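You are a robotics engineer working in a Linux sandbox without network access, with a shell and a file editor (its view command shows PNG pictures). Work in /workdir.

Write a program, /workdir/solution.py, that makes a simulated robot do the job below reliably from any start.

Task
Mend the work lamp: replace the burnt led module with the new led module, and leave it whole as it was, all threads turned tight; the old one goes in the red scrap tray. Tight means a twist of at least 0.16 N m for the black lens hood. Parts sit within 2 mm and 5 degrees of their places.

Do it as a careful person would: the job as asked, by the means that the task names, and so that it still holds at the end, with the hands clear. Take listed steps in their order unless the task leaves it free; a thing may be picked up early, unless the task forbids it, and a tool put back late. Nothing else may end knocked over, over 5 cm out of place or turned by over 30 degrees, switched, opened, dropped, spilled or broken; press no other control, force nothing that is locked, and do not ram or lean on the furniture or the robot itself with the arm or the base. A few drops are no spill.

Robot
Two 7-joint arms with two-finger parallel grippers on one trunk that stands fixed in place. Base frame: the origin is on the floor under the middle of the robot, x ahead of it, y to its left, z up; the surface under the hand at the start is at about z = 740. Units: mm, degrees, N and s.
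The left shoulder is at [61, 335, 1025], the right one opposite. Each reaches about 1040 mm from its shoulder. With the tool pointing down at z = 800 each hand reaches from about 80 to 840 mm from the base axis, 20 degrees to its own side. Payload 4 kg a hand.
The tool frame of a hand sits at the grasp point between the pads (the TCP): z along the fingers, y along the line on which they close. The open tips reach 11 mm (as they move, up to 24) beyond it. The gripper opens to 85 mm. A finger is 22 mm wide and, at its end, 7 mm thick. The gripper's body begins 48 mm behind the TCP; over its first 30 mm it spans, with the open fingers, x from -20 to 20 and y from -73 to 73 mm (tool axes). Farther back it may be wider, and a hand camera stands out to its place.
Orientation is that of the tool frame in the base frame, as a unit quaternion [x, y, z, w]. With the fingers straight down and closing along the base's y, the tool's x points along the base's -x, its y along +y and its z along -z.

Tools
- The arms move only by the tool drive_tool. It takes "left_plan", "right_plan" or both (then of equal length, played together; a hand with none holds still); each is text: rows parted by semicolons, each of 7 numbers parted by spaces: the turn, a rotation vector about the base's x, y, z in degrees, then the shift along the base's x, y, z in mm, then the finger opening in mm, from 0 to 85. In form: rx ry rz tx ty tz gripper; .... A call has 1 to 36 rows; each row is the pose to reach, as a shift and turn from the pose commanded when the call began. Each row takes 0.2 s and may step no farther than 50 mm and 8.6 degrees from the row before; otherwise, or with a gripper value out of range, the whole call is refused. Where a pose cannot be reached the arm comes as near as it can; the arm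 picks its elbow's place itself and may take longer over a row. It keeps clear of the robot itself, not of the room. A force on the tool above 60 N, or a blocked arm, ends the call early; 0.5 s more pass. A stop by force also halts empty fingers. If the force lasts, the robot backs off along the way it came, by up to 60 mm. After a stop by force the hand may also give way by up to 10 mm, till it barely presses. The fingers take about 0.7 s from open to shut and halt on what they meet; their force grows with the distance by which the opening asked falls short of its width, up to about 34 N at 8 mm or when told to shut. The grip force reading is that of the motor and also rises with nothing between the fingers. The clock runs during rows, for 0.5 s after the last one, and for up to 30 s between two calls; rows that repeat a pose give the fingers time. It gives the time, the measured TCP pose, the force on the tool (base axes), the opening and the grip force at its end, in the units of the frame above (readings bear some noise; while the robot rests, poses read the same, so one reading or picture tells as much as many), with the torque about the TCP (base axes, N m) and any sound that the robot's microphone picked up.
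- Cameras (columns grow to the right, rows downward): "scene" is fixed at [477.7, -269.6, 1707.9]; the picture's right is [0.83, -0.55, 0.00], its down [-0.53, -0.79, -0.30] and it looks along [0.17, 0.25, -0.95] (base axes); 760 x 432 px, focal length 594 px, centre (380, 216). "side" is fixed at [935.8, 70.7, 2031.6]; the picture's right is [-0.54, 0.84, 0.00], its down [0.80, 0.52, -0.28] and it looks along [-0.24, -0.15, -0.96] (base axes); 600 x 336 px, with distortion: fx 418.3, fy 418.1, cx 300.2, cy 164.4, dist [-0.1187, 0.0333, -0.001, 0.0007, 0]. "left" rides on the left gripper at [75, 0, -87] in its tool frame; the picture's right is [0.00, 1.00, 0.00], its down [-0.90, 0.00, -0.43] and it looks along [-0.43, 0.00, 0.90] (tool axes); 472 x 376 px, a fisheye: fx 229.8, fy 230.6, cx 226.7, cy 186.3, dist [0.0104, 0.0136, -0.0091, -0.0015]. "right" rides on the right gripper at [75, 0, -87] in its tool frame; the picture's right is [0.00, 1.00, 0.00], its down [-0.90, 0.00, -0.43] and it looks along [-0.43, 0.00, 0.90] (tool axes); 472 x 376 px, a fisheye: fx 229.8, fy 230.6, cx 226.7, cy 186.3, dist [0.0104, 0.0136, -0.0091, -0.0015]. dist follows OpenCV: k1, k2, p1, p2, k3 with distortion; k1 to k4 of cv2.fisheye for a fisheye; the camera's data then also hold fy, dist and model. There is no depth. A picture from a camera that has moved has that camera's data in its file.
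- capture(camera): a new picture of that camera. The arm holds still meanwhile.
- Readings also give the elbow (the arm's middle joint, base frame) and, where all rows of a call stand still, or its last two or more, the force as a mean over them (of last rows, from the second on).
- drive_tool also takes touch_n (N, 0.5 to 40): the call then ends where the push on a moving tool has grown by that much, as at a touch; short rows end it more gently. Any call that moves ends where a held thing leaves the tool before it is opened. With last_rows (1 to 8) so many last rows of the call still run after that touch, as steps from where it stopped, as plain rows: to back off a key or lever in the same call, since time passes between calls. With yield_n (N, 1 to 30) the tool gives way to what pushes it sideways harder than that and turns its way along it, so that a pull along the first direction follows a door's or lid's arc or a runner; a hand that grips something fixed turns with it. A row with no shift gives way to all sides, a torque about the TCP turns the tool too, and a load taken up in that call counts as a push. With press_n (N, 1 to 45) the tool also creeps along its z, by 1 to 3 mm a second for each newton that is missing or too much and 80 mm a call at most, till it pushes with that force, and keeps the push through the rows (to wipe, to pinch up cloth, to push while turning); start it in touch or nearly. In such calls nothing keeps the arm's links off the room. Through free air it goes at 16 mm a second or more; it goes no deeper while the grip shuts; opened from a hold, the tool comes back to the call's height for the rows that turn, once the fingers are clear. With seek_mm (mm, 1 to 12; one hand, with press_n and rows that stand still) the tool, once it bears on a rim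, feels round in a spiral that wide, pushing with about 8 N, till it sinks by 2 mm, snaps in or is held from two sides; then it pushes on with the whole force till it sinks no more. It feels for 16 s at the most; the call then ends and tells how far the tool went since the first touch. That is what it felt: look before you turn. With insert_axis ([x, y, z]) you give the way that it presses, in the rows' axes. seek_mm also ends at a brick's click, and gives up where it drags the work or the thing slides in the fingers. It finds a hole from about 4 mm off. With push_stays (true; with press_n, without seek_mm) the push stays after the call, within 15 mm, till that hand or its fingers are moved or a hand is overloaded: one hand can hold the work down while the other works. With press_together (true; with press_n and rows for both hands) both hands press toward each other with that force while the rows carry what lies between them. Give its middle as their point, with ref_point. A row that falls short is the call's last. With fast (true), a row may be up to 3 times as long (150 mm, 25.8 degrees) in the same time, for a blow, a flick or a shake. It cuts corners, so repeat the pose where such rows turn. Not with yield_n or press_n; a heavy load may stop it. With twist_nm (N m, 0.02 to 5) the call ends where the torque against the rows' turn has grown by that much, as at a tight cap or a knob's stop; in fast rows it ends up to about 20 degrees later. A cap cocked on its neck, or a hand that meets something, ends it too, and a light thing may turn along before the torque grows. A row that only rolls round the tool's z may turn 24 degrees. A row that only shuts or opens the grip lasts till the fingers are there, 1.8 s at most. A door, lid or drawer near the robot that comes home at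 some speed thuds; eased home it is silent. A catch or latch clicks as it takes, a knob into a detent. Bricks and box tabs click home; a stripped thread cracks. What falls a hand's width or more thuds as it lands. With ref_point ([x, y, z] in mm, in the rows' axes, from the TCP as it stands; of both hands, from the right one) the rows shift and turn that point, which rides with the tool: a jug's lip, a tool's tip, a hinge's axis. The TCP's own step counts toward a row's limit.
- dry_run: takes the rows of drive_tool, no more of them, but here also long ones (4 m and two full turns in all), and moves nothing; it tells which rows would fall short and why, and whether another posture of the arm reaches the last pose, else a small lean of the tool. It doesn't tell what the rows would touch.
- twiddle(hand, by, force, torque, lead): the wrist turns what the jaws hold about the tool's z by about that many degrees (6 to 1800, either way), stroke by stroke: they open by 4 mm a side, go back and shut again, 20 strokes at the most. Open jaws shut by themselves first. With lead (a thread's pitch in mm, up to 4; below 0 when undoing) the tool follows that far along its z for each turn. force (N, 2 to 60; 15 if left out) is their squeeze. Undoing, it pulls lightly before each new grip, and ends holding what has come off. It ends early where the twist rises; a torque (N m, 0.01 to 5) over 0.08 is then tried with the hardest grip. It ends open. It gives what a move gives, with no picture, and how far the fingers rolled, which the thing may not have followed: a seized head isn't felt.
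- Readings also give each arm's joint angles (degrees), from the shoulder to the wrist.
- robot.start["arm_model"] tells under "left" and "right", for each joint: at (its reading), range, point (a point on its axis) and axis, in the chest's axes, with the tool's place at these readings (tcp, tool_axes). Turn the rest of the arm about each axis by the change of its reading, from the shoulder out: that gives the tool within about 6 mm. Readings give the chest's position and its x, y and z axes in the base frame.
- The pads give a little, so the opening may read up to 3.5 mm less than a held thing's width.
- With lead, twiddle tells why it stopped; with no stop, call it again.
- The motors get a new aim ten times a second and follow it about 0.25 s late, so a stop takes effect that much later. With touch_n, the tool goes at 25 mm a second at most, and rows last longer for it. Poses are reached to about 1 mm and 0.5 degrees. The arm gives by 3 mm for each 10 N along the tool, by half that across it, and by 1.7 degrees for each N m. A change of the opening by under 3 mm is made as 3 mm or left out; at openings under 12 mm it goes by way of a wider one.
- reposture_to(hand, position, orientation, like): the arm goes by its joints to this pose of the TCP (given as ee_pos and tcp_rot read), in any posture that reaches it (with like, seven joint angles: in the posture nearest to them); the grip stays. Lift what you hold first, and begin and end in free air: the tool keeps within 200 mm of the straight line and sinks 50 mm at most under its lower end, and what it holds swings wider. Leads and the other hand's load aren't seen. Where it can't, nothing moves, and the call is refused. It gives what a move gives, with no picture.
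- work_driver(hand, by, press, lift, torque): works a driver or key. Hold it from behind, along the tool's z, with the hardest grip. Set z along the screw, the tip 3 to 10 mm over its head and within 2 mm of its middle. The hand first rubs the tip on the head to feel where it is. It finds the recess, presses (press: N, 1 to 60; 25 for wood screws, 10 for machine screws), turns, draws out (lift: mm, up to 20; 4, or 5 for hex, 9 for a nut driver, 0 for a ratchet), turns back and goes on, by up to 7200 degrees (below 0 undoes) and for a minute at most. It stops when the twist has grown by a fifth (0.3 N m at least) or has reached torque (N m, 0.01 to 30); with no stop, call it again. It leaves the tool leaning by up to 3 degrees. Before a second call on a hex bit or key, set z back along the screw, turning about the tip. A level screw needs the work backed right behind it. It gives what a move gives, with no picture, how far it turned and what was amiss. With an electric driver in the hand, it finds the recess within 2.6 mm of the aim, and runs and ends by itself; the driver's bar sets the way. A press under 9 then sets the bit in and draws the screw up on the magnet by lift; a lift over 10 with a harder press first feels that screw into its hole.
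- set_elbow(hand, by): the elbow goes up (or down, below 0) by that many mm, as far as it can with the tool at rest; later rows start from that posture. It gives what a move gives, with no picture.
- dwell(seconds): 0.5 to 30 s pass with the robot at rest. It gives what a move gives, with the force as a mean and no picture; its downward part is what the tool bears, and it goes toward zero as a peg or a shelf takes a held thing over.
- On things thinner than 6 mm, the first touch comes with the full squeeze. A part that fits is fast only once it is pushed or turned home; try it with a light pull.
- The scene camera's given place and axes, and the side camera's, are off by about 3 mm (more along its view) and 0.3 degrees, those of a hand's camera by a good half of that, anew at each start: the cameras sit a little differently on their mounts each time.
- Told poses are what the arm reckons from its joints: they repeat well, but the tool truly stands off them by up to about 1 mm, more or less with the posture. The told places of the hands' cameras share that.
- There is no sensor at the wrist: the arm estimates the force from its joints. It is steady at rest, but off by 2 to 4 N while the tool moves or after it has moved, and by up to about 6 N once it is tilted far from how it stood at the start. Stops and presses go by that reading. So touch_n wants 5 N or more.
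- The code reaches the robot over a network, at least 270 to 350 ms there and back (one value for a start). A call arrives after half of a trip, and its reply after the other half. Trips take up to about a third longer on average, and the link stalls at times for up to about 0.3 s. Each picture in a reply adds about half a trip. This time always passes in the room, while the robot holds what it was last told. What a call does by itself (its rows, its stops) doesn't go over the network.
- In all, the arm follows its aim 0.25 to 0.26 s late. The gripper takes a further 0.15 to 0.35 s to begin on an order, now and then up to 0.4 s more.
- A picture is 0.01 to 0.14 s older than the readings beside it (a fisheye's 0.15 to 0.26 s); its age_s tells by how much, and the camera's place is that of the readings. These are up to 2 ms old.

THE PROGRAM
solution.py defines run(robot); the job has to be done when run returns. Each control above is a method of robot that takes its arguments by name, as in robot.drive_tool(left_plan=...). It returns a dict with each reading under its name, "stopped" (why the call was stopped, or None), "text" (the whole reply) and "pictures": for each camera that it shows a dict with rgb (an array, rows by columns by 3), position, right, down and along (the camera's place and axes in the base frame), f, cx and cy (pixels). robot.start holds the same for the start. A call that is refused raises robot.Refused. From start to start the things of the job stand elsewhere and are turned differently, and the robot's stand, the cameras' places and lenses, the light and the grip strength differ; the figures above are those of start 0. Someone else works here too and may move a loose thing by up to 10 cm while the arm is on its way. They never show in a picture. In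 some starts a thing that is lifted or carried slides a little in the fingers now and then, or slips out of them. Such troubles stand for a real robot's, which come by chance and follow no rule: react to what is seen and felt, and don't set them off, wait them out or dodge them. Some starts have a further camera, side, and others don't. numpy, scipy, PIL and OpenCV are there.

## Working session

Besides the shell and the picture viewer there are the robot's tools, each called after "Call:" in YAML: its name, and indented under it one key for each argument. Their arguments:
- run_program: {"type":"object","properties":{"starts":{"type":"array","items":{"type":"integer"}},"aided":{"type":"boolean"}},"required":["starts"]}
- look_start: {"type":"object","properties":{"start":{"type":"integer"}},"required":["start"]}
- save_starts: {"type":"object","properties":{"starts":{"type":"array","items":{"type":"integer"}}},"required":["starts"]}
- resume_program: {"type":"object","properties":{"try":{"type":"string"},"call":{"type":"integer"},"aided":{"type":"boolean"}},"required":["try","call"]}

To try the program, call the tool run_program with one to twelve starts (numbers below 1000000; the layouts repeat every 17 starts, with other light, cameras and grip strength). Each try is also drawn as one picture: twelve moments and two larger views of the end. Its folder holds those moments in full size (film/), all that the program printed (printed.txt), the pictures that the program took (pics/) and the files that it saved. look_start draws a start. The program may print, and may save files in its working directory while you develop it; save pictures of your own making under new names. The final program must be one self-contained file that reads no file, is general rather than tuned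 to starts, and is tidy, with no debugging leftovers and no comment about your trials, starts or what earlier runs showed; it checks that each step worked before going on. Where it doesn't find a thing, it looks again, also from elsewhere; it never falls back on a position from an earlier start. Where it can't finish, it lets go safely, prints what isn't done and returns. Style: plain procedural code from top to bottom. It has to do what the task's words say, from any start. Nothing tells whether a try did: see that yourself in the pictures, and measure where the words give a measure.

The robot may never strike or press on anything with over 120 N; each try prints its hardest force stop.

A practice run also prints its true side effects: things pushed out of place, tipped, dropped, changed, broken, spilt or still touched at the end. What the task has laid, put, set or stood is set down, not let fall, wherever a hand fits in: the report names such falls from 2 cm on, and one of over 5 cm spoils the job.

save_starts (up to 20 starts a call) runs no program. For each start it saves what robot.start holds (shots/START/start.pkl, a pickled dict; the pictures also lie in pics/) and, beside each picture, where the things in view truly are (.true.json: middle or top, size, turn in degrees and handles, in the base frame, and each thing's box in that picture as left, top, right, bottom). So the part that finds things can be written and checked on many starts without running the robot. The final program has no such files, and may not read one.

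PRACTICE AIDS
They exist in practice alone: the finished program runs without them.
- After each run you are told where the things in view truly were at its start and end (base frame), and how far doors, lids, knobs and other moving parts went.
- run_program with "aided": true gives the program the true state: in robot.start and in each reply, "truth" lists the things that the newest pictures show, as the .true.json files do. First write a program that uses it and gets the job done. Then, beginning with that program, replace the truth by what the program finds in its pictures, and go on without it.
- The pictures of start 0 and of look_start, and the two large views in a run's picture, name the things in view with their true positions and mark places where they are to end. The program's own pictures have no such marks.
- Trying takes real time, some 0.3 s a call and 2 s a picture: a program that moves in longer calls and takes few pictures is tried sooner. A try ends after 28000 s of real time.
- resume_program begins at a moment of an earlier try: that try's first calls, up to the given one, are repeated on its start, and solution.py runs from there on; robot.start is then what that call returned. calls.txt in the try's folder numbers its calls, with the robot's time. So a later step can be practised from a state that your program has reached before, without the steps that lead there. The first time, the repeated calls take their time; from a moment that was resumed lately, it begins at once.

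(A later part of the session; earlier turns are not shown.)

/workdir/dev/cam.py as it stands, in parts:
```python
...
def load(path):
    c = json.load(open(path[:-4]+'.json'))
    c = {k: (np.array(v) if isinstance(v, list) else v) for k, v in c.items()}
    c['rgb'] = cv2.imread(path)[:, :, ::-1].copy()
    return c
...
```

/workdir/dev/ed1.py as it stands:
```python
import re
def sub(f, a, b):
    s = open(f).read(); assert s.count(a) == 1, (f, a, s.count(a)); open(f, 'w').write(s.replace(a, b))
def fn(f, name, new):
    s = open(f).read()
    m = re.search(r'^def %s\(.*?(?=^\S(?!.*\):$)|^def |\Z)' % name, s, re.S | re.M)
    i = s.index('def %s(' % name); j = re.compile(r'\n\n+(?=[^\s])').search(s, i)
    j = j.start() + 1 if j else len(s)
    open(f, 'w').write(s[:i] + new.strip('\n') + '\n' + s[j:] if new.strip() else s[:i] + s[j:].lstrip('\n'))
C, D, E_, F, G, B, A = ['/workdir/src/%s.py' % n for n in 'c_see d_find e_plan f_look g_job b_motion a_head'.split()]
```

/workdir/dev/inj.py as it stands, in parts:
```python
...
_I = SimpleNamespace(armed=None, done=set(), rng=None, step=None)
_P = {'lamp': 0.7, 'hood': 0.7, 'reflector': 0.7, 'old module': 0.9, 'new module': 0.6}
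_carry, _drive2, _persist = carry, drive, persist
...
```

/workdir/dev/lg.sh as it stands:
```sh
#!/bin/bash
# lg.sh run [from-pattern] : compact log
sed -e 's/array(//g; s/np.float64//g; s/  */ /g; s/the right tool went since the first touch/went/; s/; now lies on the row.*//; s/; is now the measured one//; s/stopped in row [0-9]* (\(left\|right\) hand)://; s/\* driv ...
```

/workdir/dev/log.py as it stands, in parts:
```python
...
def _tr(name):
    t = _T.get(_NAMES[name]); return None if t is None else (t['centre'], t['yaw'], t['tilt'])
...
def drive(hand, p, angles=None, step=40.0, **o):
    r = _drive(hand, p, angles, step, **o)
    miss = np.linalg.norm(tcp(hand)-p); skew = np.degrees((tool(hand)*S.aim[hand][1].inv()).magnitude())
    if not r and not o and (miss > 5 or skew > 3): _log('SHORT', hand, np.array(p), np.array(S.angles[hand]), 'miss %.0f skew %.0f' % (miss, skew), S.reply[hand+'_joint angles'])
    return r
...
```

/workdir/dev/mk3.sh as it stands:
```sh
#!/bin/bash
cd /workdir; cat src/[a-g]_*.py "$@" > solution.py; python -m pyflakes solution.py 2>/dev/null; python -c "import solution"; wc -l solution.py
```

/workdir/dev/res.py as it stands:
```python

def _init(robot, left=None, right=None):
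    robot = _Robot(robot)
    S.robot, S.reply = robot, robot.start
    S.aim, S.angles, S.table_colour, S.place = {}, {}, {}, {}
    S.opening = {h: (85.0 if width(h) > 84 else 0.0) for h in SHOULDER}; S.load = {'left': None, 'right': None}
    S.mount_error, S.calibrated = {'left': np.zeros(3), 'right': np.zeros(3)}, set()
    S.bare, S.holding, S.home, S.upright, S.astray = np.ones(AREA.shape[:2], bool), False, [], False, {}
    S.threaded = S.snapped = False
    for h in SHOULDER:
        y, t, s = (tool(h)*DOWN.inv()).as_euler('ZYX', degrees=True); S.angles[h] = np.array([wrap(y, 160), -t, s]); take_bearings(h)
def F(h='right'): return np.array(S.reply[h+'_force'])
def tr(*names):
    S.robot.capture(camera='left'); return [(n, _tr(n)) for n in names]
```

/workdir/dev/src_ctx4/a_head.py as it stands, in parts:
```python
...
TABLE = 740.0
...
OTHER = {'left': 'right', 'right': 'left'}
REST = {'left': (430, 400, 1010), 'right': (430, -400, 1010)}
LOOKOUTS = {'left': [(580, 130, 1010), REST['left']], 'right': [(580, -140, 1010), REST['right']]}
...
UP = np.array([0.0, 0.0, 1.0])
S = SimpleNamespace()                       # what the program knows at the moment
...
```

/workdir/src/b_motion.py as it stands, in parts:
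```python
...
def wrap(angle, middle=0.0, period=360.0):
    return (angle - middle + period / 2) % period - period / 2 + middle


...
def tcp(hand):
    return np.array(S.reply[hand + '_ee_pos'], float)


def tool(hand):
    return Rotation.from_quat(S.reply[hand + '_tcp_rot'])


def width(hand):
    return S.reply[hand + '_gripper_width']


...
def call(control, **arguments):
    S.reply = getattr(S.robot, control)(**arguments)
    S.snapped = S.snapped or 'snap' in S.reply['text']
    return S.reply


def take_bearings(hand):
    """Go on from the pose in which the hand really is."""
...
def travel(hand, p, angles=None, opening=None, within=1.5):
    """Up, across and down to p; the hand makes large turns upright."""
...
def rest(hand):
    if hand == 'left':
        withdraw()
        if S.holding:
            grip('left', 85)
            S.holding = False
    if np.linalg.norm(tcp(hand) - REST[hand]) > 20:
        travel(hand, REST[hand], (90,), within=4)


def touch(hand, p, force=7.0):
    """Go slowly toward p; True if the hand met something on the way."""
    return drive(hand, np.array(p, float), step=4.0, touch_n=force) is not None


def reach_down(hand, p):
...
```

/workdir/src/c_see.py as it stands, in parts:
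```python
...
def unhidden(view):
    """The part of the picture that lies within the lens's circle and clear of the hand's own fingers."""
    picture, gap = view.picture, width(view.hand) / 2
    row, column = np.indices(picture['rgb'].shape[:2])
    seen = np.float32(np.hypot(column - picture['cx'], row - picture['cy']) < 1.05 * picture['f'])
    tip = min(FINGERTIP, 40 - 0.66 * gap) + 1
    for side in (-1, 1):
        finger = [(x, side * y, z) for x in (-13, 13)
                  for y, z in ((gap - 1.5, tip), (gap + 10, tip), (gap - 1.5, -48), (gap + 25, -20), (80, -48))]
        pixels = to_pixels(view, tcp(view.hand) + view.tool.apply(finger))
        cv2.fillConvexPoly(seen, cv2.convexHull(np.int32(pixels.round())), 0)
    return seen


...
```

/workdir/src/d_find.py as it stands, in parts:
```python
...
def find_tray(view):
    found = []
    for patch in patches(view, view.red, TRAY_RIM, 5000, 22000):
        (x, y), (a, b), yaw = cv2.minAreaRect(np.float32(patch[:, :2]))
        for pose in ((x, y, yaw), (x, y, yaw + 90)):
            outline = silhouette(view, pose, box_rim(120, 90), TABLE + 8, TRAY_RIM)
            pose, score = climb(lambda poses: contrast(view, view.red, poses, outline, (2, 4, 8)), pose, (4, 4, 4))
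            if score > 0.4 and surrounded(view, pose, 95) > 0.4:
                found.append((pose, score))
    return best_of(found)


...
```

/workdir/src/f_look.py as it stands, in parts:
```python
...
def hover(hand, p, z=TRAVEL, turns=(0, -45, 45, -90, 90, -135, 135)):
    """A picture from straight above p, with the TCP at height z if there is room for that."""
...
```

```bash
cd /workdir/dev && cat > ed2.py <<'E'
from ed1 import *
sub(C, "< 1.05 * picture['f']", "< 1.12 * picture['f']")
sub(D, "TRAY_RIM, 5000, 22000", "TRAY_RIM, 2000, 22000")
sub(A, "REST = {'left': (430, 400, 1010), 'right': (430, -400, 1010)}", "REST = {'left': (490, 410, 1010), 'right': (490, -410, 1010)}")
sub(B, """        travel(hand, REST[hand], (90,), within=4)
""", """        travel(hand, REST[hand], (90,), within=4)
    first, second, third, *others = S.reply[hand + '_joint angles']
    if second < 0:
        # Turned over at the shoulder, the arm would soon run into a joint's stop.
        call('reposture_to', hand=hand, position=list(tcp(hand)), orientation=list(tool(hand).as_quat()),
             like=[wrap(first + 180), -second, wrap(third + 180), *others])
        take_bearings(hand)
""")
E
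python ed2.py; cat > r1.py <<'E'
def run(robot):
    _init(robot)
    print(S.reply['left_joint angles'], S.reply['left_elbow'], tcp('left'))
    REST['left'] = (430, 400, 1010)
    rest('left')
    print(S.reply['text'])
    hover('left', np.array([656., 61, 0]), TABLE + 115, turns=(-160,))
    print(S.reply['left_joint angles'], S.reply['left_elbow'], tcp('left'))
E
cd ..; dev/mk3.sh dev/log.py dev/res.py dev/r1.py
```

```text
1457 solution.py
```

Call:
resume_program:
  try: "039_start28"
  call: 9
  aided: true

```text
start 28: the program ran to its end; ended at 40 s after 6 calls; force stops 0; side effects: none; picture: runs/040_start28/film.png
truly, at the start (base frame, mm): yellow lamp body middle [671.0, 91.0, 765.0], turned -117.0 degrees; reflector middle [656.0, 61.0, 797.0], turned -117.0 degrees; lens middle [656.0, 61.0, 818.0], turned -117.0 degrees; new led module middle [622.0, 197.0, 750.0], turned 57.0 degrees; black lens hood middle [656.0, 61.0, 801.0], turned -117.0 degrees; burnt led module middle [656.0, 61.0, 788.0], turned -117.0 degrees; scrap tray top [481.0, 251.0, 744.0], turned -59.0 degrees; red scrap tray middle [481.0, 251.0, 754.0], turned -59.0 degrees; work lamp leaflet middle [884.0, -137.0, 873.0], turned -90.0 degrees
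truly, at the end (base frame, mm): yellow lamp body middle [671.0, 91.0, 765.0], turned -117.0 degrees; reflector middle [656.0, 61.0, 797.0], turned -117.0 degrees; lens middle [656.0, 61.0, 818.0], turned -117.0 degrees; new led module middle [622.0, 197.0, 750.0], turned 57.0 degrees; black lens hood middle [656.0, 61.0, 801.0], turned -117.0 degrees; burnt led module middle [656.0, 61.0, 788.0], turned -117.0 degrees; scrap tray top [481.0, 251.0, 744.0], turned -59.0 degrees; work lamp leaflet middle [884.0, -137.0, 873.0], turned -90.0 degrees; red scrap tray middle [481.0, 251.0, 754.0], turned -59.0 degrees
[111.5, -30.8, 96.2, 101.9, 31.8, 76.7, 67.8] [149.0, 521.0, 1388.9] [ 429.9  399.4 1010.4]
clock: 30.4
left_ee_pos: [429.8, 399.4, 1010.1]
left_tcp_rot: [-0.706, 0.708, 0.0, 0.003]
left_force: [1.0, 0.5, 0.4]
left_torque: [-0.08, 0.17, -0.12]
left_gripper_width: 85.3
left_grip_force: 0.1
left_joint angles: [-62.5, 31.0, -79.1, 99.0, 31.6, 76.6, 67.3]
left_elbow: [148.0, 521.8, 1389.0]
right_ee_pos: [580.0, -141.0, 1010.4]
right_tcp_rot: [-0.707, 0.707, 0.0, -0.001]
right_force: [-1.2, 0.2, -0.4]
right_torque: [-0.16, -0.09, -0.03]
right_gripper_width: 85.3
right_grip_force: 0.0
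right_joint angles: [23.1, 35.3, 6.2, 63.7, -3.6, 81.4, -107.4]
right_elbow: [286.0, -240.0, 1368.0]
chest position: [0.1, 0.0, 1024.7]
chest axes: [[1.0, 0.0, 0.0], [0.0, 1.0, 0.0], [0.0, 0.0, 1.0]]
[12.6, 75.6, -68.4, 25.5, 66.2, 88.4, 148.5] [458.0, 250.0, 1135.0] [738.5  51.4 855.6]
```

```bash
cd /workdir; sed -i "s/'reflector': 0.7/'reflector': 0.0/" dev/inj.py; dev/mk3.sh dev/log.py dev/inj.py
```

```text
1464 solution.py
```

Call:
run_program:
  starts: [28,24,25,26,31,32]
  aided: true

```text
start 28: the program ran to its end; ended at 1088 s after 478 calls; force stops 0; side effects: none; picture: runs/041_start28/film.png
truly, at the start (base frame, mm): yellow lamp body middle [671.0, 91.0, 765.0], turned -117.0 degrees; reflector middle [656.0, 61.0, 797.0], turned -117.0 degrees; lens middle [656.0, 61.0, 818.0], turned -117.0 degrees; new led module middle [622.0, 197.0, 750.0], turned 57.0 degrees; black lens hood middle [656.0, 61.0, 801.0], turned -117.0 degrees; burnt led module middle [656.0, 61.0, 788.0], turned -117.0 degrees; scrap tray top [481.0, 251.0, 744.0], turned -59.0 degrees; red scrap tray middle [481.0, 251.0, 754.0], turned -59.0 degrees; work lamp leaflet middle [884.0, -137.0, 873.0], turned -90.0 degrees
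truly, at the end (base frame, mm): yellow lamp body middle [672.0, 90.0, 765.0], turned -117.0 degrees; reflector middle [656.0, 59.0, 797.0], turned -116.0 degrees; lens middle [656.0, 59.0, 818.0], turned -116.0 degrees; new led module middle [656.0, 60.0, 788.0], turned -117.0 degrees; black lens hood middle [656.0, 60.0, 801.0], turned -68.0 degrees; burnt led module middle [481.0, 250.0, 754.0], turned -32.0 degrees; scrap tray top [481.0, 251.0, 744.0], turned -59.0 degrees; red scrap tray middle [481.0, 251.0, 754.0], turned -59.0 degrees
Trouble: the old module slipped out of the left hand.
Trouble: the new module slipped out of the right hand.
The lamp is mended.

start 24: the program ran to its end; ended at 1067 s after 477 calls; force stops 0; side effects: none; picture: runs/041_start24/film.png
truly, at the start (base frame, mm): yellow lamp body middle [459.0, -69.0, 765.0], turned -85.0 degrees; reflector middle [462.0, -102.0, 797.0], turned -85.0 degrees; lens middle [462.0, -102.0, 818.0], turned -85.0 degrees; new led module middle [659.0, -335.0, 750.0], turned -30.0 degrees; black lens hood middle [462.0, -102.0, 801.0], turned -85.0 degrees; burnt led module middle [462.0, -102.0, 788.0], turned -85.0 degrees; scrap tray top [692.0, 63.0, 744.0], turned -28.0 degrees; work lamp leaflet middle [844.0, -293.0, 873.0], turned -96.0 degrees; red scrap tray middle [692.0, 63.0, 754.0], turned -28.0 degrees
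truly, at the end (base frame, mm): yellow lamp body middle [460.0, -66.0, 765.0], turned -86.0 degrees; reflector middle [463.0, -100.0, 797.0], turned -71.0 degrees; lens middle [463.0, -99.0, 818.0], turned -70.0 degrees; new led module middle [463.0, -100.0, 788.0], turned -86.0 degrees; black lens hood middle [463.0, -100.0, 801.0], turned 26.0 degrees; burnt led module middle [691.0, 64.0, 757.0], turned 5.0 degrees; scrap tray top [692.0, 63.0, 744.0], turned -28.0 degrees; work lamp leaflet middle [844.0, -293.0, 873.0], turned -96.0 degrees
Trouble: the hood slipped out of the right hand.
Trouble: the old module slipped out of the left hand.
Trouble: the new module slipped out of the right hand.
Trouble: the hood slipped out of the right hand.
The lamp is mended.

start 25: the program ran to its end; ended at 1141 s after 504 calls; force stops 0; side effects: none; picture: runs/041_start25/film.png
truly, at the start (base frame, mm): yellow lamp body middle [564.0, -126.0, 765.0], turned -108.0 degrees; reflector middle [553.0, -158.0, 797.0], turned -108.0 degrees; lens middle [553.0, -158.0, 818.0], turned -108.0 degrees; new led module middle [670.0, -136.0, 750.0], turned -137.0 degrees; black lens hood middle [553.0, -158.0, 801.0], turned -108.0 degrees; burnt led module middle [553.0, -158.0, 788.0], turned -108.0 degrees; scrap tray top [718.0, 100.0, 744.0], turned -117.0 degrees; red scrap tray middle [718.0, 100.0, 754.0], turned -117.0 degrees
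truly, at the end (base frame, mm): yellow lamp body middle [572.0, -125.0, 765.0], turned -109.0 degrees; reflector middle [561.0, -156.0, 797.0], turned -70.0 degrees; lens middle [561.0, -156.0, 818.0], turned -70.0 degrees; new led module middle [561.0, -157.0, 788.0], turned -109.0 degrees; black lens hood middle [561.0, -157.0, 801.0], turned 1.0 degrees; burnt led module middle [734.0, 103.0, 754.0], turned 105.0 degrees; scrap tray top [718.0, 100.0, 744.0], turned -117.0 degrees
Trouble: the old module slipped out of the left hand.
Trouble: there is no room to take the old module.
Trouble: there is no room to take the old module.
Trouble: there is no room to take the old module.
Trouble: the new module slipped out of the right hand.
Trouble: there is no room to take the new module.
Trouble: there is no room to take the new module.
Trouble: the new module slipped out of the left hand.
The lamp is mended.

start 26: the program ran to its end; ended at 817 s after 351 calls; force stops 0; side effects: none; picture: runs/041_start26/film.png
truly, at the start (base frame, mm): yellow lamp body middle [572.0, 31.0, 765.0], turned -79.0 degrees; reflector middle [578.0, -2.0, 797.0], turned -79.0 degrees; lens middle [578.0, -2.0, 818.0], turned -79.0 degrees; new led module middle [723.0, 22.0, 750.0], turned 34.0 degrees; black lens hood middle [578.0, -2.0, 801.0], turned -79.0 degrees; burnt led module middle [578.0, -2.0, 788.0], turned -79.0 degrees; scrap tray top [732.0, 173.0, 744.0], turned -70.0 degrees; red scrap tray middle [732.0, 173.0, 754.0], turned -70.0 degrees
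truly, at the end (base frame, mm): yellow lamp body middle [576.0, 34.0, 765.0], turned -80.0 degrees; reflector middle [582.0, 0.0, 797.0], turned -50.0 degrees; lens middle [582.0, 1.0, 818.0], turned -51.0 degrees; new led module middle [582.0, 1.0, 788.0], turned 100.0 degrees; black lens hood middle [582.0, 1.0, 801.0], turned 5.0 degrees; burnt led module middle [743.0, 163.0, 754.0], turned 111.0 degrees; scrap tray top [732.0, 173.0, 744.0], turned -70.0 degrees; red scrap tray middle [732.0, 173.0, 754.0], turned -70.0 degrees
Trouble: the old module slipped out of the left hand.
The lamp is mended.

start 31: the program ran to its end; ended at 452 s after 206 calls; force stops 6, the hardest at 88 N; side effects: hl burnt is still touched; hl body is still touched; picture: runs/041_start31/film.png
truly, at the start (base frame, mm): yellow lamp body middle [626.0, -148.0, 765.0], turned -102.0 degrees; reflector middle [618.0, -182.0, 797.0], turned -102.0 degrees; lens middle [618.0, -182.0, 818.0], turned -102.0 degrees; new led module middle [663.0, -304.0, 750.0], turned 154.0 degrees; black lens hood middle [618.0, -182.0, 801.0], turned -102.0 degrees; burnt led module middle [618.0, -182.0, 788.0], turned -102.0 degrees; scrap tray top [712.0, 146.0, 744.0], turned -51.0 degrees
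truly, at the end (base frame, mm): yellow lamp body middle [655.0, 58.0, 765.0], turned -171.0 degrees; reflector middle [484.0, -319.0, 755.0], turned -102.0 degrees; lens middle [484.0, -319.0, 776.0], turned -102.0 degrees; new led module middle [663.0, -304.0, 750.0], turned 154.0 degrees; black lens hood middle [483.0, -200.0, 758.0], turned -22.0 degrees; burnt led module middle [622.0, 53.0, 790.0], turned -171.0 degrees; scrap tray top [732.0, 155.0, 744.0], turned -52.0 degrees; red scrap tray middle [732.0, 155.0, 754.0], turned -52.0 degrees; returns carton middle [965.0, 270.0, 795.0], turned -84.0 degrees; work lamp leaflet middle [874.0, -286.0, 873.0], turned -76.0 degrees
Trouble: the old module slipped out of the left hand.
Trouble: the left hand was stopped on its way: stopped in row 1 (left hand): the arm was blocked; the commanded pose is now the measured one.
Trouble: the left hand was stopped on its way: stopped in row 1 (left hand): the force on the tool passed its limit at 72 N (the readings are from after the stop); the commanded pose is now the measured one.
Trouble: the left hand was stopped on its way: stopped in row 1 (left hand): the force on the tool passed its limit at 88 N (the readings are from after the stop); the commanded pose is now the measured one.
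Trouble: the left hand was stopped on its way: stopped in row 1 (left hand): the force on the tool passed its limit at 73 N (the readings are from after the stop); the commanded pose is now the measured one.
Stopped: too many attempts.
Not done: scrap old module, plug in new module, put back reflector, put back hood, put back lamp.
Trouble in letting go: the left hand was stopped on its way: stopped in row 1 (left hand): the force on the tool passed its limit at 74 N (the readings are from after the stop); the commanded pose is now the measured one.
Trouble in letting go: the left hand was stopped on its way: stopped in row 1 (left hand): the force on the tool passed its limit at 75 N (the readings are from after the stop); the commanded pose is now the measured one.
Trouble in letting go: the left hand was stopped on its way: stopped in row 1 (left hand): the force on the tool passed its limit at 74 N (the readings are from after the stop); the commanded pose is now the measured one.

start 32: the program ran to its end; ended at 245 s after 134 calls; force stops 0; side effects: none; picture: runs/041_start32/film.png
truly, at the start (base frame, mm): yellow lamp body middle [529.0, -22.0, 765.0], turned -102.0 degrees; reflector middle [522.0, -56.0, 797.0], turned -102.0 degrees; lens middle [522.0, -56.0, 818.0], turned -102.0 degrees; new led module middle [631.0, -341.0, 750.0], turned 177.0 degrees; black lens hood middle [522.0, -56.0, 801.0], turned -102.0 degrees; burnt led module middle [522.0, -56.0, 788.0], turned -102.0 degrees; scrap tray top [561.0, 134.0, 744.0], turned -88.0 degrees; red scrap tray middle [561.0, 134.0, 754.0], turned -88.0 degrees; work lamp leaflet middle [815.0, -344.0, 873.0], turned -100.0 degrees; returns carton middle [865.0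, 270.0, 795.0], turned -84.0 degrees
truly, at the end (base frame, mm): yellow lamp body middle [531.0, -56.0, 765.0], turned -110.0 degrees; reflector middle [519.0, -88.0, 797.0], turned -110.0 degrees; lens middle [520.0, -88.0, 818.0], turned -111.0 degrees; new led module middle [631.0, -341.0, 750.0], turned 177.0 degrees; black lens hood middle [519.0, -88.0, 801.0], turned -110.0 degrees; burnt led module middle [519.0, -88.0, 788.0], turned -110.0 degrees; scrap tray top [561.0, 133.0, 744.0], turned -87.0 degrees; work lamp leaflet middle [815.0, -344.0, 873.0], turned -100.0 degrees; red scrap tray middle [561.0, 133.0, 754.0], turned -87.0 degrees
Trouble: the left hand met something on its way down.
Trouble: the left hand met something on its way down.
Trouble: the left hand met something on its way down.
Trouble: the left hand met something on its way down.
Trouble: the left hand met something on its way down.
Stopped: too many attempts.
Not done: take off hood, take off reflector, scrap old module, plug in new module, put back reflector, put back hood, put back lamp.
```

```bash
cd /workdir; dev/lg.sh 041_start31 | grep -A14 -m1 'pull_old_module' | cut -c1-190; echo ...; dev/lg.sh 041_start31 | grep -A16 'SLIP made' | tail -14 | cut -c1-190; echo; dev/lg.sh 041_start32 | head -24 | cut -c1-190
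```

```text
 229.9 #74 pull_old_module
 229.9 #74 hold_lamp
 234.7 #77 examine_socket right -> ([ 620.6, -181.6, 0. ]), 'true', [ 621.9, -180.3, 0. ]))
 234.7 #77 uppermost . [ 627.6 -148.3 -102. ] -> old module
 255.1 #87 grasp right lamp -> ([ 617.4, -194.2, 767.6]), 58, 37.5)
 265.2 #93 grasp left old module -> ([ 623.8, -167.1, 812.7]), 20.1, 38)
 268.0 #94 SHORT left [ 623.6 -167.2 840.5] [ 77.5 -60. 0. ] miss 22 skew 1 [11.3, 75.4, -26.7, 50.5, -40.8, 57.2, 107.7]
 270.0 #95 held left old module [ -14.9 -0.8 24.6 -178.5 8. ] at [ 623. -167. 840.]
 276.9 #99 SLID left old module [ -32.7 -0.5 68.5 -179.5 7. ] at [ 624. -167. 852.]
 278.8 #100 SLIP made left old module after 32 [ 624. -167. 852.] now ([615, -209, 789], -102, 7) lens ([484, -319, 776], -102, 0)
 278.8 #100 !! TROUBLE the old module slipped out of the left hand
 278.8 #100 get_clear
 286.8 #104 recover old module
 300.8 #114 examine right lamp -> ([ 621.4, -177.3, -101.7]), 'true', ([622, -175, 765], -102, 0))
 300.8 #114 find_loose_module . [ 621.4 -177.3 -101.7] -> ([ 614.7, -210.7, 78.7]), ([615, -209, 789], -102, 7), ([663, -304, 750], 154, 90))
...
 286.8 #104 recover old module
 300.8 #114 examine right lamp -> ([ 621.4, -177.3, -101.7]), 'true', ([622, -175, 765], -102, 0))
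 300.8 #114 find_loose_module . [ 621.4 -177.3 -101.7] -> ([ 614.7, -210.7, 78.7]), ([615, -209, 789], -102, 7), ([663, -304, 750], 154, 90))
 305.7 #118 examine_socket right -> ([ 613.9, -210.1, 0. ]), 'true', [ 614.9, -208.3, 0. ]))
 305.7 #118 uppermost . [ 620.8 -176.8 -101.7] -> old module
 305.7 #118 scrap_old_module
 305.7 #118 pull_old_module
 305.7 #118 hold_lamp
 310.8 #122 examine right lamp -> ([ 621.2, -177.3, -101.6]), 'true', ([622, -175, 765], -102, 0))
 310.8 #122 calibrate right lamp -> [ 0.5 -1.4 0. ]
 310.8 #122 calibrate right lamp -> [ 0.5 -1.4 0. ]
 315.6 #126 examine_socket right -> ([ 614., -210., 0.]), 'true', [ 614.9, -208.3, 0. ]))
 327.2 #131 confirm left lamp 10 -> ('true', ([622, -175, 765], -102, 0))
 336.4 #135 grasp left lamp -> ([ 631.2, -130. , 763.7]), 58, 37.7)

 0.0 #0 survey
 21.6 #10 take_off_hood
 21.6 #10 hold_lamp
 27.1 #13 examine right lamp -> ([ 528.6, -25.5, -102.3]), 'true', ([529, -22, 765], -102, 0))
 31.0 #17 examine_socket right -> ([522.8, -57.2, 0. ]), 'true', [521.9, -55.3, 0. ]))
 38.4 #21 examine_socket right -> ([523.5, -54.8, 0. ]), 'true', [521.9, -55.3, 0. ]))
 38.4 #21 calibrate right lamp -> [-0.5 -1.3 0. ]
 38.4 #21 shift_lamp [ 530.8 -57.6 -110. ]
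 45.9 #25 examine right lamp -> ([ 528.6, -24.6, -102. ]), 'true', ([529, -22, 765], -102, 0))
 52.0 #29 confirm right lamp -> ('true', ([529, -22, 765], -102, 0))
 60.9 #32 grasp right lamp -> ([532.3, -9.8, 778.8]), 58, 31.3)
 62.0 #33 held right lamp [-13.8 -0.5 14. 0. 0. ] at [531. -10. 782.]
 67.2 #37 SLID right lamp [-13.2 -0. 19.8 -0.4 0. ] at [534. -24. 785.]
 69.6 #38 SLIP made right lamp after 15 [534. -25. 785.] now ([530, -37, 765], -106, 0) lens ([522, -70, 818], -106, 0)
 74.4 #42 {'touch_n': 6} right [535.9 -43.7 784.9] F [-0.1, 0.8, 0.8] w 58.0 [" TOUCH
 82.8 #48 examine right lamp -> ([ 530.3, -58. , -110.9]), 'true', ([531, -56, 765], -110, 0))
 82.8 #48 calibrate right lamp -> [-0.5 -1.3 0. ]
 87.7 #52 examine_socket right -> ([520.1, -88. , 0. ]), 'true', [519.4, -87.9, 0. ]))
 98.0 #57 confirm left lamp 10 -> ('true', ([531, -56, 765], -110, 0))
 102.4 #58 {'touch_n': 8} left [549.1 -12.8 770.1] F [1.3, -2.3, 0.1] w 85.3 [" TOUCH
 102.4 #58 !! TROUBLE the left hand met something on its way down
 102.4 #58 get_clear
 110.2 #62 take_off_hood
 110.2 #62 hold_lamp
```

View /workdir/runs/041_start31/film.png

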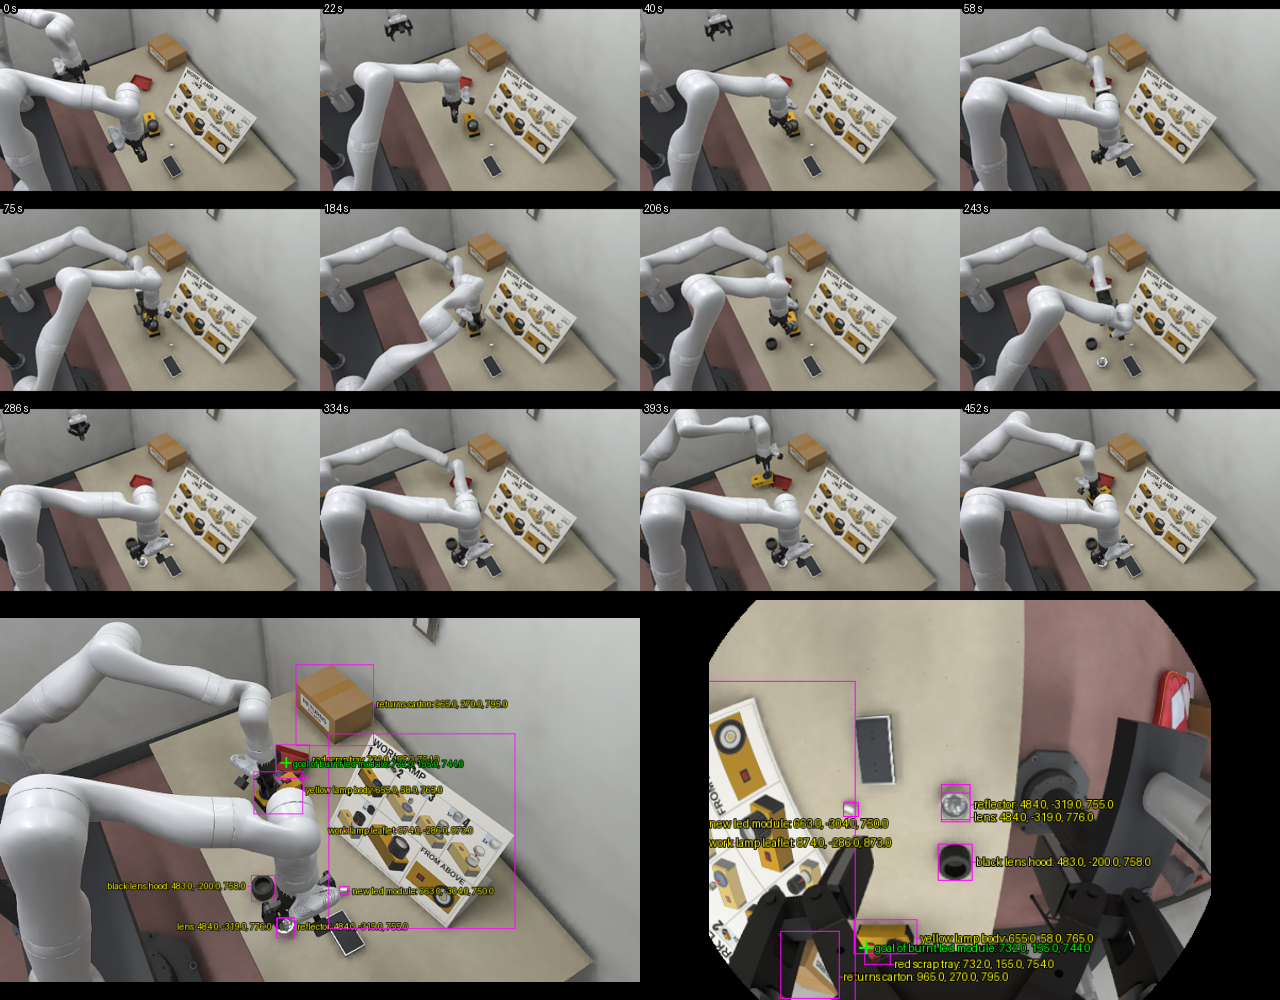

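```bash
cd /workdir; sed -n '88,99p' runs/041_start31/calls.txt; awk '$1>=87 && $1<=99' runs/041_start31/joints.txt | tr -s ' ' | sed 's/\.\([] ]\)/\1/g'; awk '$1>=55 && $1<=59' runs/041_start32/joints.txt | tr -s ' ' | sed 's/\.\([] ]\)/\1/g'
cat > dev/r1.py <<'E'
def run(robot):
    _init(robot); S.opening.update(left=0., right=0.)
    S.angles['left'][:] = (77.5, -60, 0)
    p = tcp('left')
    for k in range(1, 12):
        r = drive('left', p + 3*k*UP, step=3.1)
        print(3*k, tcp('left') - p, 'FL', F('left'), 'FR', F('right'), 'w', width('left'), _tr('old module'), r, [l for l in S.reply['text'].split('\n') if 'heard' in l])
        if tcp('left')[2] > p[2] + 15 or r: break
E
dev/mk3.sh dev/log.py dev/res.py dev/r1.py
```

```text
88 256.8 s drive_tool
89 258.2 s drive_tool
90 259.3 s drive_tool
91 261.2 s drive_tool
92 263.4 s drive_tool
93 265.2 s drive_tool
94 268.0 s drive_tool
95 270.0 s drive_tool
96 271.4 s drive_tool
97 273.9 s drive_tool
98 275.0 s drive_tool
99 276.9 s drive_tool
87 right [ 617 -194 768] [78 32 0] [ 0 52 5 91 -55 46 -57] [ 394 -333 1281] w 58.0
88 left [ 638 -102 764] [ 78 -60 0] [ 6 81 -26 50 -42 60 116] [ 473 295 1096] w 85.2
89 left [ 640 -101 837] [ 78 -60 0] [ 5 73 -26 53 -41 61 111] [ 461 301 1148] w 85.2
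90 left [ 638 -101 838] [ 78 -60 0] [ 5 73 -26 53 -41 62 111] [ 460 299 1150] w 85.2
91 left [ 624 -167 837] [ 78 -60 0] [ 11 74 -27 50 -41 58 108] [ 457 256 1142] w 36.0
92 left [ 624 -167 812] [ 78 -60 0] [ 11 77 -27 50 -41 57 109] [ 462 255 1125] w 36.0
93 left [ 624 -167 813] [ 78 -60 0] [ 11 77 -27 50 -41 57 110] [ 462 256 1125] w 20.1
94 left [ 622 -165 819] [ 78 -60 0] [ 11 75 -27 50 -41 57 108] [ 460 256 1133] w 20.1
95 right [ 616 -191 773] [78 32 0] [ 0 52 5 91 -54 46 -57] [ 391 -332 1284] w 85.2
96 right [ 617 -193 875] [78 32 0] [ 3 42 10 88 -48 56 -69] [ 342 -320 1337] w 85.2
97 right [ 490 -410 1010] [90 0 0] [ 7 20 25 90 -9 72 -70] [ 206 -318 1419] w 85.2
98 left [ 624 -167 852] [ 78 -60 0] [ 11 73 -27 51 -41 58 107] [ 455 258 1152] w 20.1
99 left [ 624 -167 852] [ 78 -60 0] [ 11 73 -27 50 -41 58 106] [ 455 258 1151] w 25.2
55 left [550 -12 876] [ 69 -60 0] [ -6 64 -32 72 -34 64 119] [ 433 378 1215] w 85.3
56 left [549 -12 815] [ 69 -60 0] [ -6 70 -32 72 -34 61 123] [ 451 380 1172] w 85.3
58 left [549 -13 770] [ 69 -60 0] [ -5 74 -30 71 -34 59 126] [ 461 374 1145] w 85.3
59 right [ 489 -411 1046] [90 0 0] [-24 19 -18 84 6 78 -85] [ 183 -390 1423] w 75.6
1457 solution.py
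```

Call:
resume_program:
  try: "041_start31"
  call: 93
  aided: true

```text
start 31: the program ran to its end; ended at 277 s after 11 calls; force stops 0; side effects: hl body is still touched; hl burnt is still touched; picture: runs/042_start31/film.png
truly, at the start (base frame, mm): yellow lamp body middle [626.0, -148.0, 765.0], turned -102.0 degrees; reflector middle [618.0, -182.0, 797.0], turned -102.0 degrees; lens middle [618.0, -182.0, 818.0], turned -102.0 degrees; new led module middle [663.0, -304.0, 750.0], turned 154.0 degrees; black lens hood middle [618.0, -182.0, 801.0], turned -102.0 degrees; burnt led module middle [618.0, -182.0, 788.0], turned -102.0 degrees; scrap tray top [712.0, 146.0, 744.0], turned -51.0 degrees
truly, at the end (base frame, mm): yellow lamp body middle [626.0, -144.0, 771.0], turned -101.0 degrees; reflector middle [484.0, -319.0, 755.0], turned -102.0 degrees; lens middle [484.0, -319.0, 776.0], turned -102.0 degrees; new led module middle [663.0, -304.0, 750.0], turned 154.0 degrees; black lens hood middle [483.0, -200.0, 758.0], turned -22.0 degrees; burnt led module middle [619.0, -177.0, 794.0], turned -101.0 degrees; scrap tray top [712.0, 146.0, 744.0], turned -51.0 degrees; work lamp leaflet middle [874.0, -286.0, 873.0], turned -76.0 degrees; red scrap tray middle [712.0, 146.0, 754.0], turned -51.0 degrees
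3 [-0.5  0.3  0.1] FL [-1.5  2.4 -1.2] FR [-1.4  3.6 -0.8] w 20.1 ([621.0, -179.0, 788.0], -102.0, 0) None []
6 [-0.2  0.4  2.6] FL [-0.6  3.1 -7. ] FR [-1.6  5.   3.1] w 20.1 ([621.0, -179.0, 791.0], -102.0, 1) None []
9 [0.  0.1 4.7] FL [ 0.3  3.1 -9.3] FR [-1.4  3.5  6. ] w 20.1 ([621.0, -179.0, 793.0], -102.0, 1) None []
12 [-0.1  0.4  5.2] FL [  0.5   3.1 -10.5] FR [-1.8  3.7  7. ] w 20.1 ([621.0, -179.0, 793.0], -102.0, 1) None []
15 [-0.1  0.7  5.3] FL [  1.1   2.5 -10.8] FR [-3.2  4.3  8.2] w 20.1 ([621.0, -179.0, 793.0], -102.0, 1) None []
18 [-1.1  1.   5.4] FL [  2.5   2.5 -11.2] FR [-4.9  3.6  9.7] w 20.1 ([620.0, -178.0, 793.0], -102.0, 1) None []
21 [-1.2  1.1  5.8] FL [  2.9   2.4 -11.5] FR [-5.   3.7 10.2] w 20.1 ([620.0, -178.0, 794.0], -102.0, 1) None []
24 [-1.6  1.6  5.8] FL [  3.9   2.3 -11.9] FR [-6.1  3.9 10.1] w 20.1 ([619.0, -178.0, 794.0], -102.0, 1) None []
27 [-1.6  1.7  6.2] FL [  3.7   1.9 -12.2] FR [-6.5  3.9 10.8] w 20.1 ([619.0, -178.0, 794.0], -102.0, 1) None []
30 [-2.   2.1  6. ] FL [  4.2   1.3 -12.5] FR [-6.8  4.  11. ] w 20.1 ([619.0, -177.0, 794.0], -101.0, 1) None []
33 [-1.9  2.2  6.3] FL [  4.4   0.8 -12.8] FR [-6.9  3.9 11.6] w 20.1 ([619.0, -177.0, 794.0], -101.0, 1) None []
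```

```bash
cd /workdir; cat > dev/r1.py <<'E'
def run(robot):
    _init(robot); S.opening.update(left=0., right=0.)
    S.angles['left'][:] = (77.5, -60, 0)
    p = tcp('left'); J = lambda h: np.array(S.reply[h+'_joint angles']); j0 = J('left'); k0 = J('right'); r0 = tcp('right'); print(j0)
    for k in (9, 18, 30, 45, 60):
        r = drive('left', p + k*UP, step=3.1)
        print(k, tcp('left') - p, 'FL', F('left'), np.array(S.reply['left_torque']), J('left') - j0, 'R', tcp('right') - r0, r, [l for l in S.reply['text'].split('\n') if 'heard' in l])
        if tcp('left')[2] > p[2] + 15 or r: break
    print(S.reply['text'][-400:] if 'short' in S.reply['text'] else '')
    call('dwell', seconds=3); print(tcp('left') - p, F('left'))
    S.robot.capture(camera='left')
E
dev/mk3.sh dev/log.py dev/res.py dev/r1.py; grep -h "SHORT left" runs/0[34]*/log.txt | cut -c1-140 | grep -e '-60' | head; python - <<'E'
import pickle
st=pickle.load(open('/workdir/shots/0/start.pkl','rb')); print(st['arm_model']['left'].keys(), [k for k in st])
E
```

```text
1460 solution.py
 307.5 #114      SHORT left [701.4 -99.  840.5] [ 84.9 -60.    0. ] miss 22 skew 1 [2.4, 81.3, -40.4, 41.5, -23.1, 58.1, 97.8]
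 268.0 #94      SHORT left [ 623.6 -167.2  840.5] [ 77.5 -60.    0. ] miss 22 skew 1 [11.3, 75.4, -26.7, 50.5, -40.8, 57.2, 107.7]
 375.0 #156      SHORT left [ 616.4 -195.1  840.5] [ 78.4 -60.    0. ] miss 23 skew 1 [14.0, 75.2, -26.3, 50.9, -42.1, 54.0, 106.4]
 269.3 #4  SHORT left [ 623.7 -167.1  824.8] [ 77.5 -60.    0. ] miss 7 skew 1 [11.5, 75.8, -26.6, 50.0, -41.0, 57.2, 108.4]
 270.5 #5  SHORT left [ 623.7 -167.1  827.8] [ 77.5 -60.    0. ] miss 10 skew 1 [11.5, 75.7, -26.6, 50.1, -40.9, 57.2, 108.2]
 271.5 #6  SHORT left [ 623.7 -167.1  830.8] [ 77.5 -60.    0. ] miss 13 skew 1 [11.4, 75.6, -26.6, 50.4, -40.9, 57.0, 108.1]
 272.6 #7  SHORT left [ 623.7 -167.1  833.8] [ 77.5 -60.    0. ] miss 15 skew 1 [11.5, 75.5, -26.6, 50.3, -40.9, 57.1, 107.8]
 273.6 #8  SHORT left [ 623.7 -167.1  836.8] [ 77.5 -60.    0. ] miss 18 skew 1 [11.4, 75.5, -26.6, 50.5, -40.9, 57.1, 107.7]
 274.8 #9  SHORT left [ 623.7 -167.1  839.8] [ 77.5 -60.    0. ] miss 21 skew 1 [11.4, 75.5, -26.6, 50.4, -40.8, 57.2, 107.4]
 275.9 #10  SHORT left [ 623.7 -167.1  842.8] [ 77.5 -60.    0. ] miss 24 skew 1 [11.4, 75.4, -26.6, 50.5, -40.8, 57.2, 107.3]
dict_keys(['at', 'range', 'point', 'axis', 'slides', 'tcp', 'tool_axes']) ['stopped', 'text', 'clock', 'left_ee_pos', 'left_tcp_rot', 'left_force', 'left_torque', 'left_gripper_width', 'left_grip_force', 'left_joint angles', 'left_elbow', 'right_ee_pos', 'right_tcp_rot', 'right_force', 'right_torque', 'right_gripper_width', 'right_grip_force', 'right_joint angles', 'right_elbow', 'chest position', 'chest axes', 'pictures', 'arm_model']
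```

Call:
resume_program:
  try: "041_start31"
  call: 93
  aided: true

```text
start 31: the program ran to its end; ended at 277 s after 6 calls; force stops 0; side effects: hl body is still touched; hl burnt is still touched; picture: runs/043_start31/film.png
truly, at the start (base frame, mm): yellow lamp body middle [626.0, -148.0, 765.0], turned -102.0 degrees; reflector middle [618.0, -182.0, 797.0], turned -102.0 degrees; lens middle [618.0, -182.0, 818.0], turned -102.0 degrees; new led module middle [663.0, -304.0, 750.0], turned 154.0 degrees; black lens hood middle [618.0, -182.0, 801.0], turned -102.0 degrees; burnt led module middle [618.0, -182.0, 788.0], turned -102.0 degrees; scrap tray top [712.0, 146.0, 744.0], turned -51.0 degrees
truly, at the end (base frame, mm): yellow lamp body middle [624.0, -142.0, 771.0], turned -101.0 degrees; reflector middle [484.0, -319.0, 755.0], turned -102.0 degrees; lens middle [484.0, -319.0, 776.0], turned -102.0 degrees; new led module middle [663.0, -304.0, 750.0], turned 154.0 degrees; black lens hood middle [483.0, -200.0, 758.0], turned -22.0 degrees; burnt led module middle [617.0, -176.0, 794.0], turned -101.0 degrees; scrap tray top [712.0, 146.0, 744.0], turned -51.0 degrees; work lamp leaflet middle [874.0, -286.0, 873.0], turned -76.0 degrees; red scrap tray middle [712.0, 146.0, 754.0], turned -51.0 degrees
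[ 11.3  76.6 -26.9  49.7 -41.3  57.1 109.5]
9 [0.3 0.6 3.8] FL [-1.1  2.7 -8.1] [ 0.3 -0.4  0.3] [ 0.3 -0.7  0.4  0.1  0.3  0.2 -1.1] R [0.2 0.9 3.7] None []
18 [-1.   1.2  5.5] FL [  1.2   3.3 -11.2] [ 0.4 -0.7  0.5] [ 0.2 -1.   0.4  0.4  0.4  0.2 -1.7] R [-0.5  1.7  5.4] None []
30 [-2.3  2.1  5.8] FL [  4.1   1.7 -13. ] [ 0.5 -0.7  0.6] [ 0.1 -1.2  0.3  0.8  0.5  0.2 -2.3] R [-2.3  2.7  5.5] None []
45 [-4.2  2.7  6.3] FL [-3.2  3.2 -2.9] [ 0.4 -0.6  0.5] [ 0.1 -1.3  0.4  0.9  0.7  0.5 -3.5] R [-4.3  3.6  5.8] stopped in row 5 (left hand): the arm was blocked; the commanded pose is now the measured one []

[-3.6  3.4  6.3] [-3.8  2.   0.3]
```

```bash
cd /workdir; dev/lg.sh 041_start25 | grep -e SLIP -e '!!' -e 'examine .* module' -e 'examine right lamp' -e 'take_module' -e 'lift_off' | awk '/SLIP/{f=1} f' | cut -c1-150 | head -42
```

```text
 284.9 #102 SLIP made left old module after 45 [ 562. -117. 875.] now ([405, -249, 750], -128, 90) lens ([483, -450, 776], -107, 0)
 284.9 #102 !! TROUBLE the old module slipped out of the left hand
 296.7 #108 examine right lamp -> ([ 569. , -128.4, -108.2]), 'true', ([569, -126, 765], -108, 0))
 329.9 #128 examine right old module -> ([ 408.7, -250.8, 40.3]), 'true', ([405, -249, 750], -128, 90))
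 350.3 #139 examine right old module -> ([ 408.4, -250.5, 59.1]), 'true', ([405, -249, 750], -128, 90))
 361.2 #144 examine left old module -> ([ 406.6, -251.6, 32.3]), 'true', ([405, -249, 750], -128, 90))
 361.2 #144 take_module left old module
 361.2 #144 !! TROUBLE there is no room to take the old module
 384.8 #156 examine right old module -> ([ 408.3, -250.8, 44.9]), 'true', ([405, -249, 750], -128, 90))
 397.3 #161 examine left old module -> ([ 406.7, -251.4, -44.9]), 'true', ([405, -249, 750], -128, 90))
 397.3 #161 take_module left old module
 397.3 #161 !! TROUBLE there is no room to take the old module
 421.3 #173 examine right old module -> ([ 408.3, -251. , 54.5]), 'true', ([405, -249, 750], -128, 90))
 433.6 #178 examine left old module -> ([ 406.8, -251.5, 52.2]), 'true', ([405, -249, 750], -128, 90))
 433.6 #178 take_module left old module
 433.6 #178 !! TROUBLE there is no room to take the old module
 458.4 #190 examine right old module -> ([ 408.2, -250.5, 75.6]), 'true', ([405, -249, 750], -128, 90))
 469.2 #195 examine left old module -> ([ 406.8, -251.5, -25.2]), 'true', ([405, -249, 750], -128, 90))
 469.2 #195 take_module left old module
 519.5 #224 examine right lamp -> ([ 569.1, -128.3, -108.2]), 'true', ([569, -126, 765], -108, 0))
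 528.0 #229 examine right new module -> ([ 669.8, -137.3, 48.2]), 'true', ([670, -136, 750], -137, 90))
 528.0 #229 take_module right new module
 548.5 #240 SLIP made right new module after 65 [ 670. -138. 832.] now ([638, -165, 750], -48, 90) lens ([483, -450, 776], -107, 0)
 548.5 #240 !! TROUBLE the new module slipped out of the right hand
 559.6 #246 examine right lamp -> ([ 569.1, -128.5, -108.3]), 'true', ([569, -126, 765], -108, 0))
 577.4 #260 examine right new module -> ([ 641.8, -164.1, 43.4]), 'true', ([638, -165, 750], -48, 90))
 583.6 #264 examine right lamp -> ([ 569. , -128.4, -108.3]), 'true', ([569, -126, 765], -108, 0))
 589.9 #268 examine right new module -> ([ 641.6, -164.7, 38.9]), 'true', ([638, -165, 750], -48, 90))
 589.9 #268 take_module right new module
 589.9 #268 !! TROUBLE there is no room to take the new module
 602.1 #274 examine right lamp -> ([ 569. , -128.5, -108.2]), 'true', ([569, -126, 765], -108, 0))
 609.8 #278 examine right new module -> ([ 641.5, -164.3, 43. ]), 'true', ([638, -165, 750], -48, 90))
 609.8 #278 take_module right new module
 609.8 #278 !! TROUBLE there is no room to take the new module
 622.7 #284 examine right lamp -> ([ 569.2, -128.7, -108.2]), 'true', ([569, -126, 765], -108, 0))
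 629.7 #288 examine right new module -> ([ 641.6, -165.1, 44. ]), 'true', ([638, -165, 750], -48, 90))
 629.7 #288 take_module right new module
 660.6 #304 examine left new module -> ([466.3, -11.5, 41.1]), 'true', ([466, -13, 750], -51, 90))
 671.1 #309 examine left new module -> ([467.6, -11.6, 49. ]), 'true', ([466, -13, 750], -51, 90))
 677.5 #313 examine left new module -> ([466.3, -11.6, 40.8]), 'true', ([466, -13, 750], -51, 90))
 694.1 #322 SLIP made left new module after 28 [457. -20. 793.] now ([466, -21, 750], 129, 90) lens ([483, -450, 776], -107, 0)
 694.1 #322 !! TROUBLE the new module slipped out of the left hand
```

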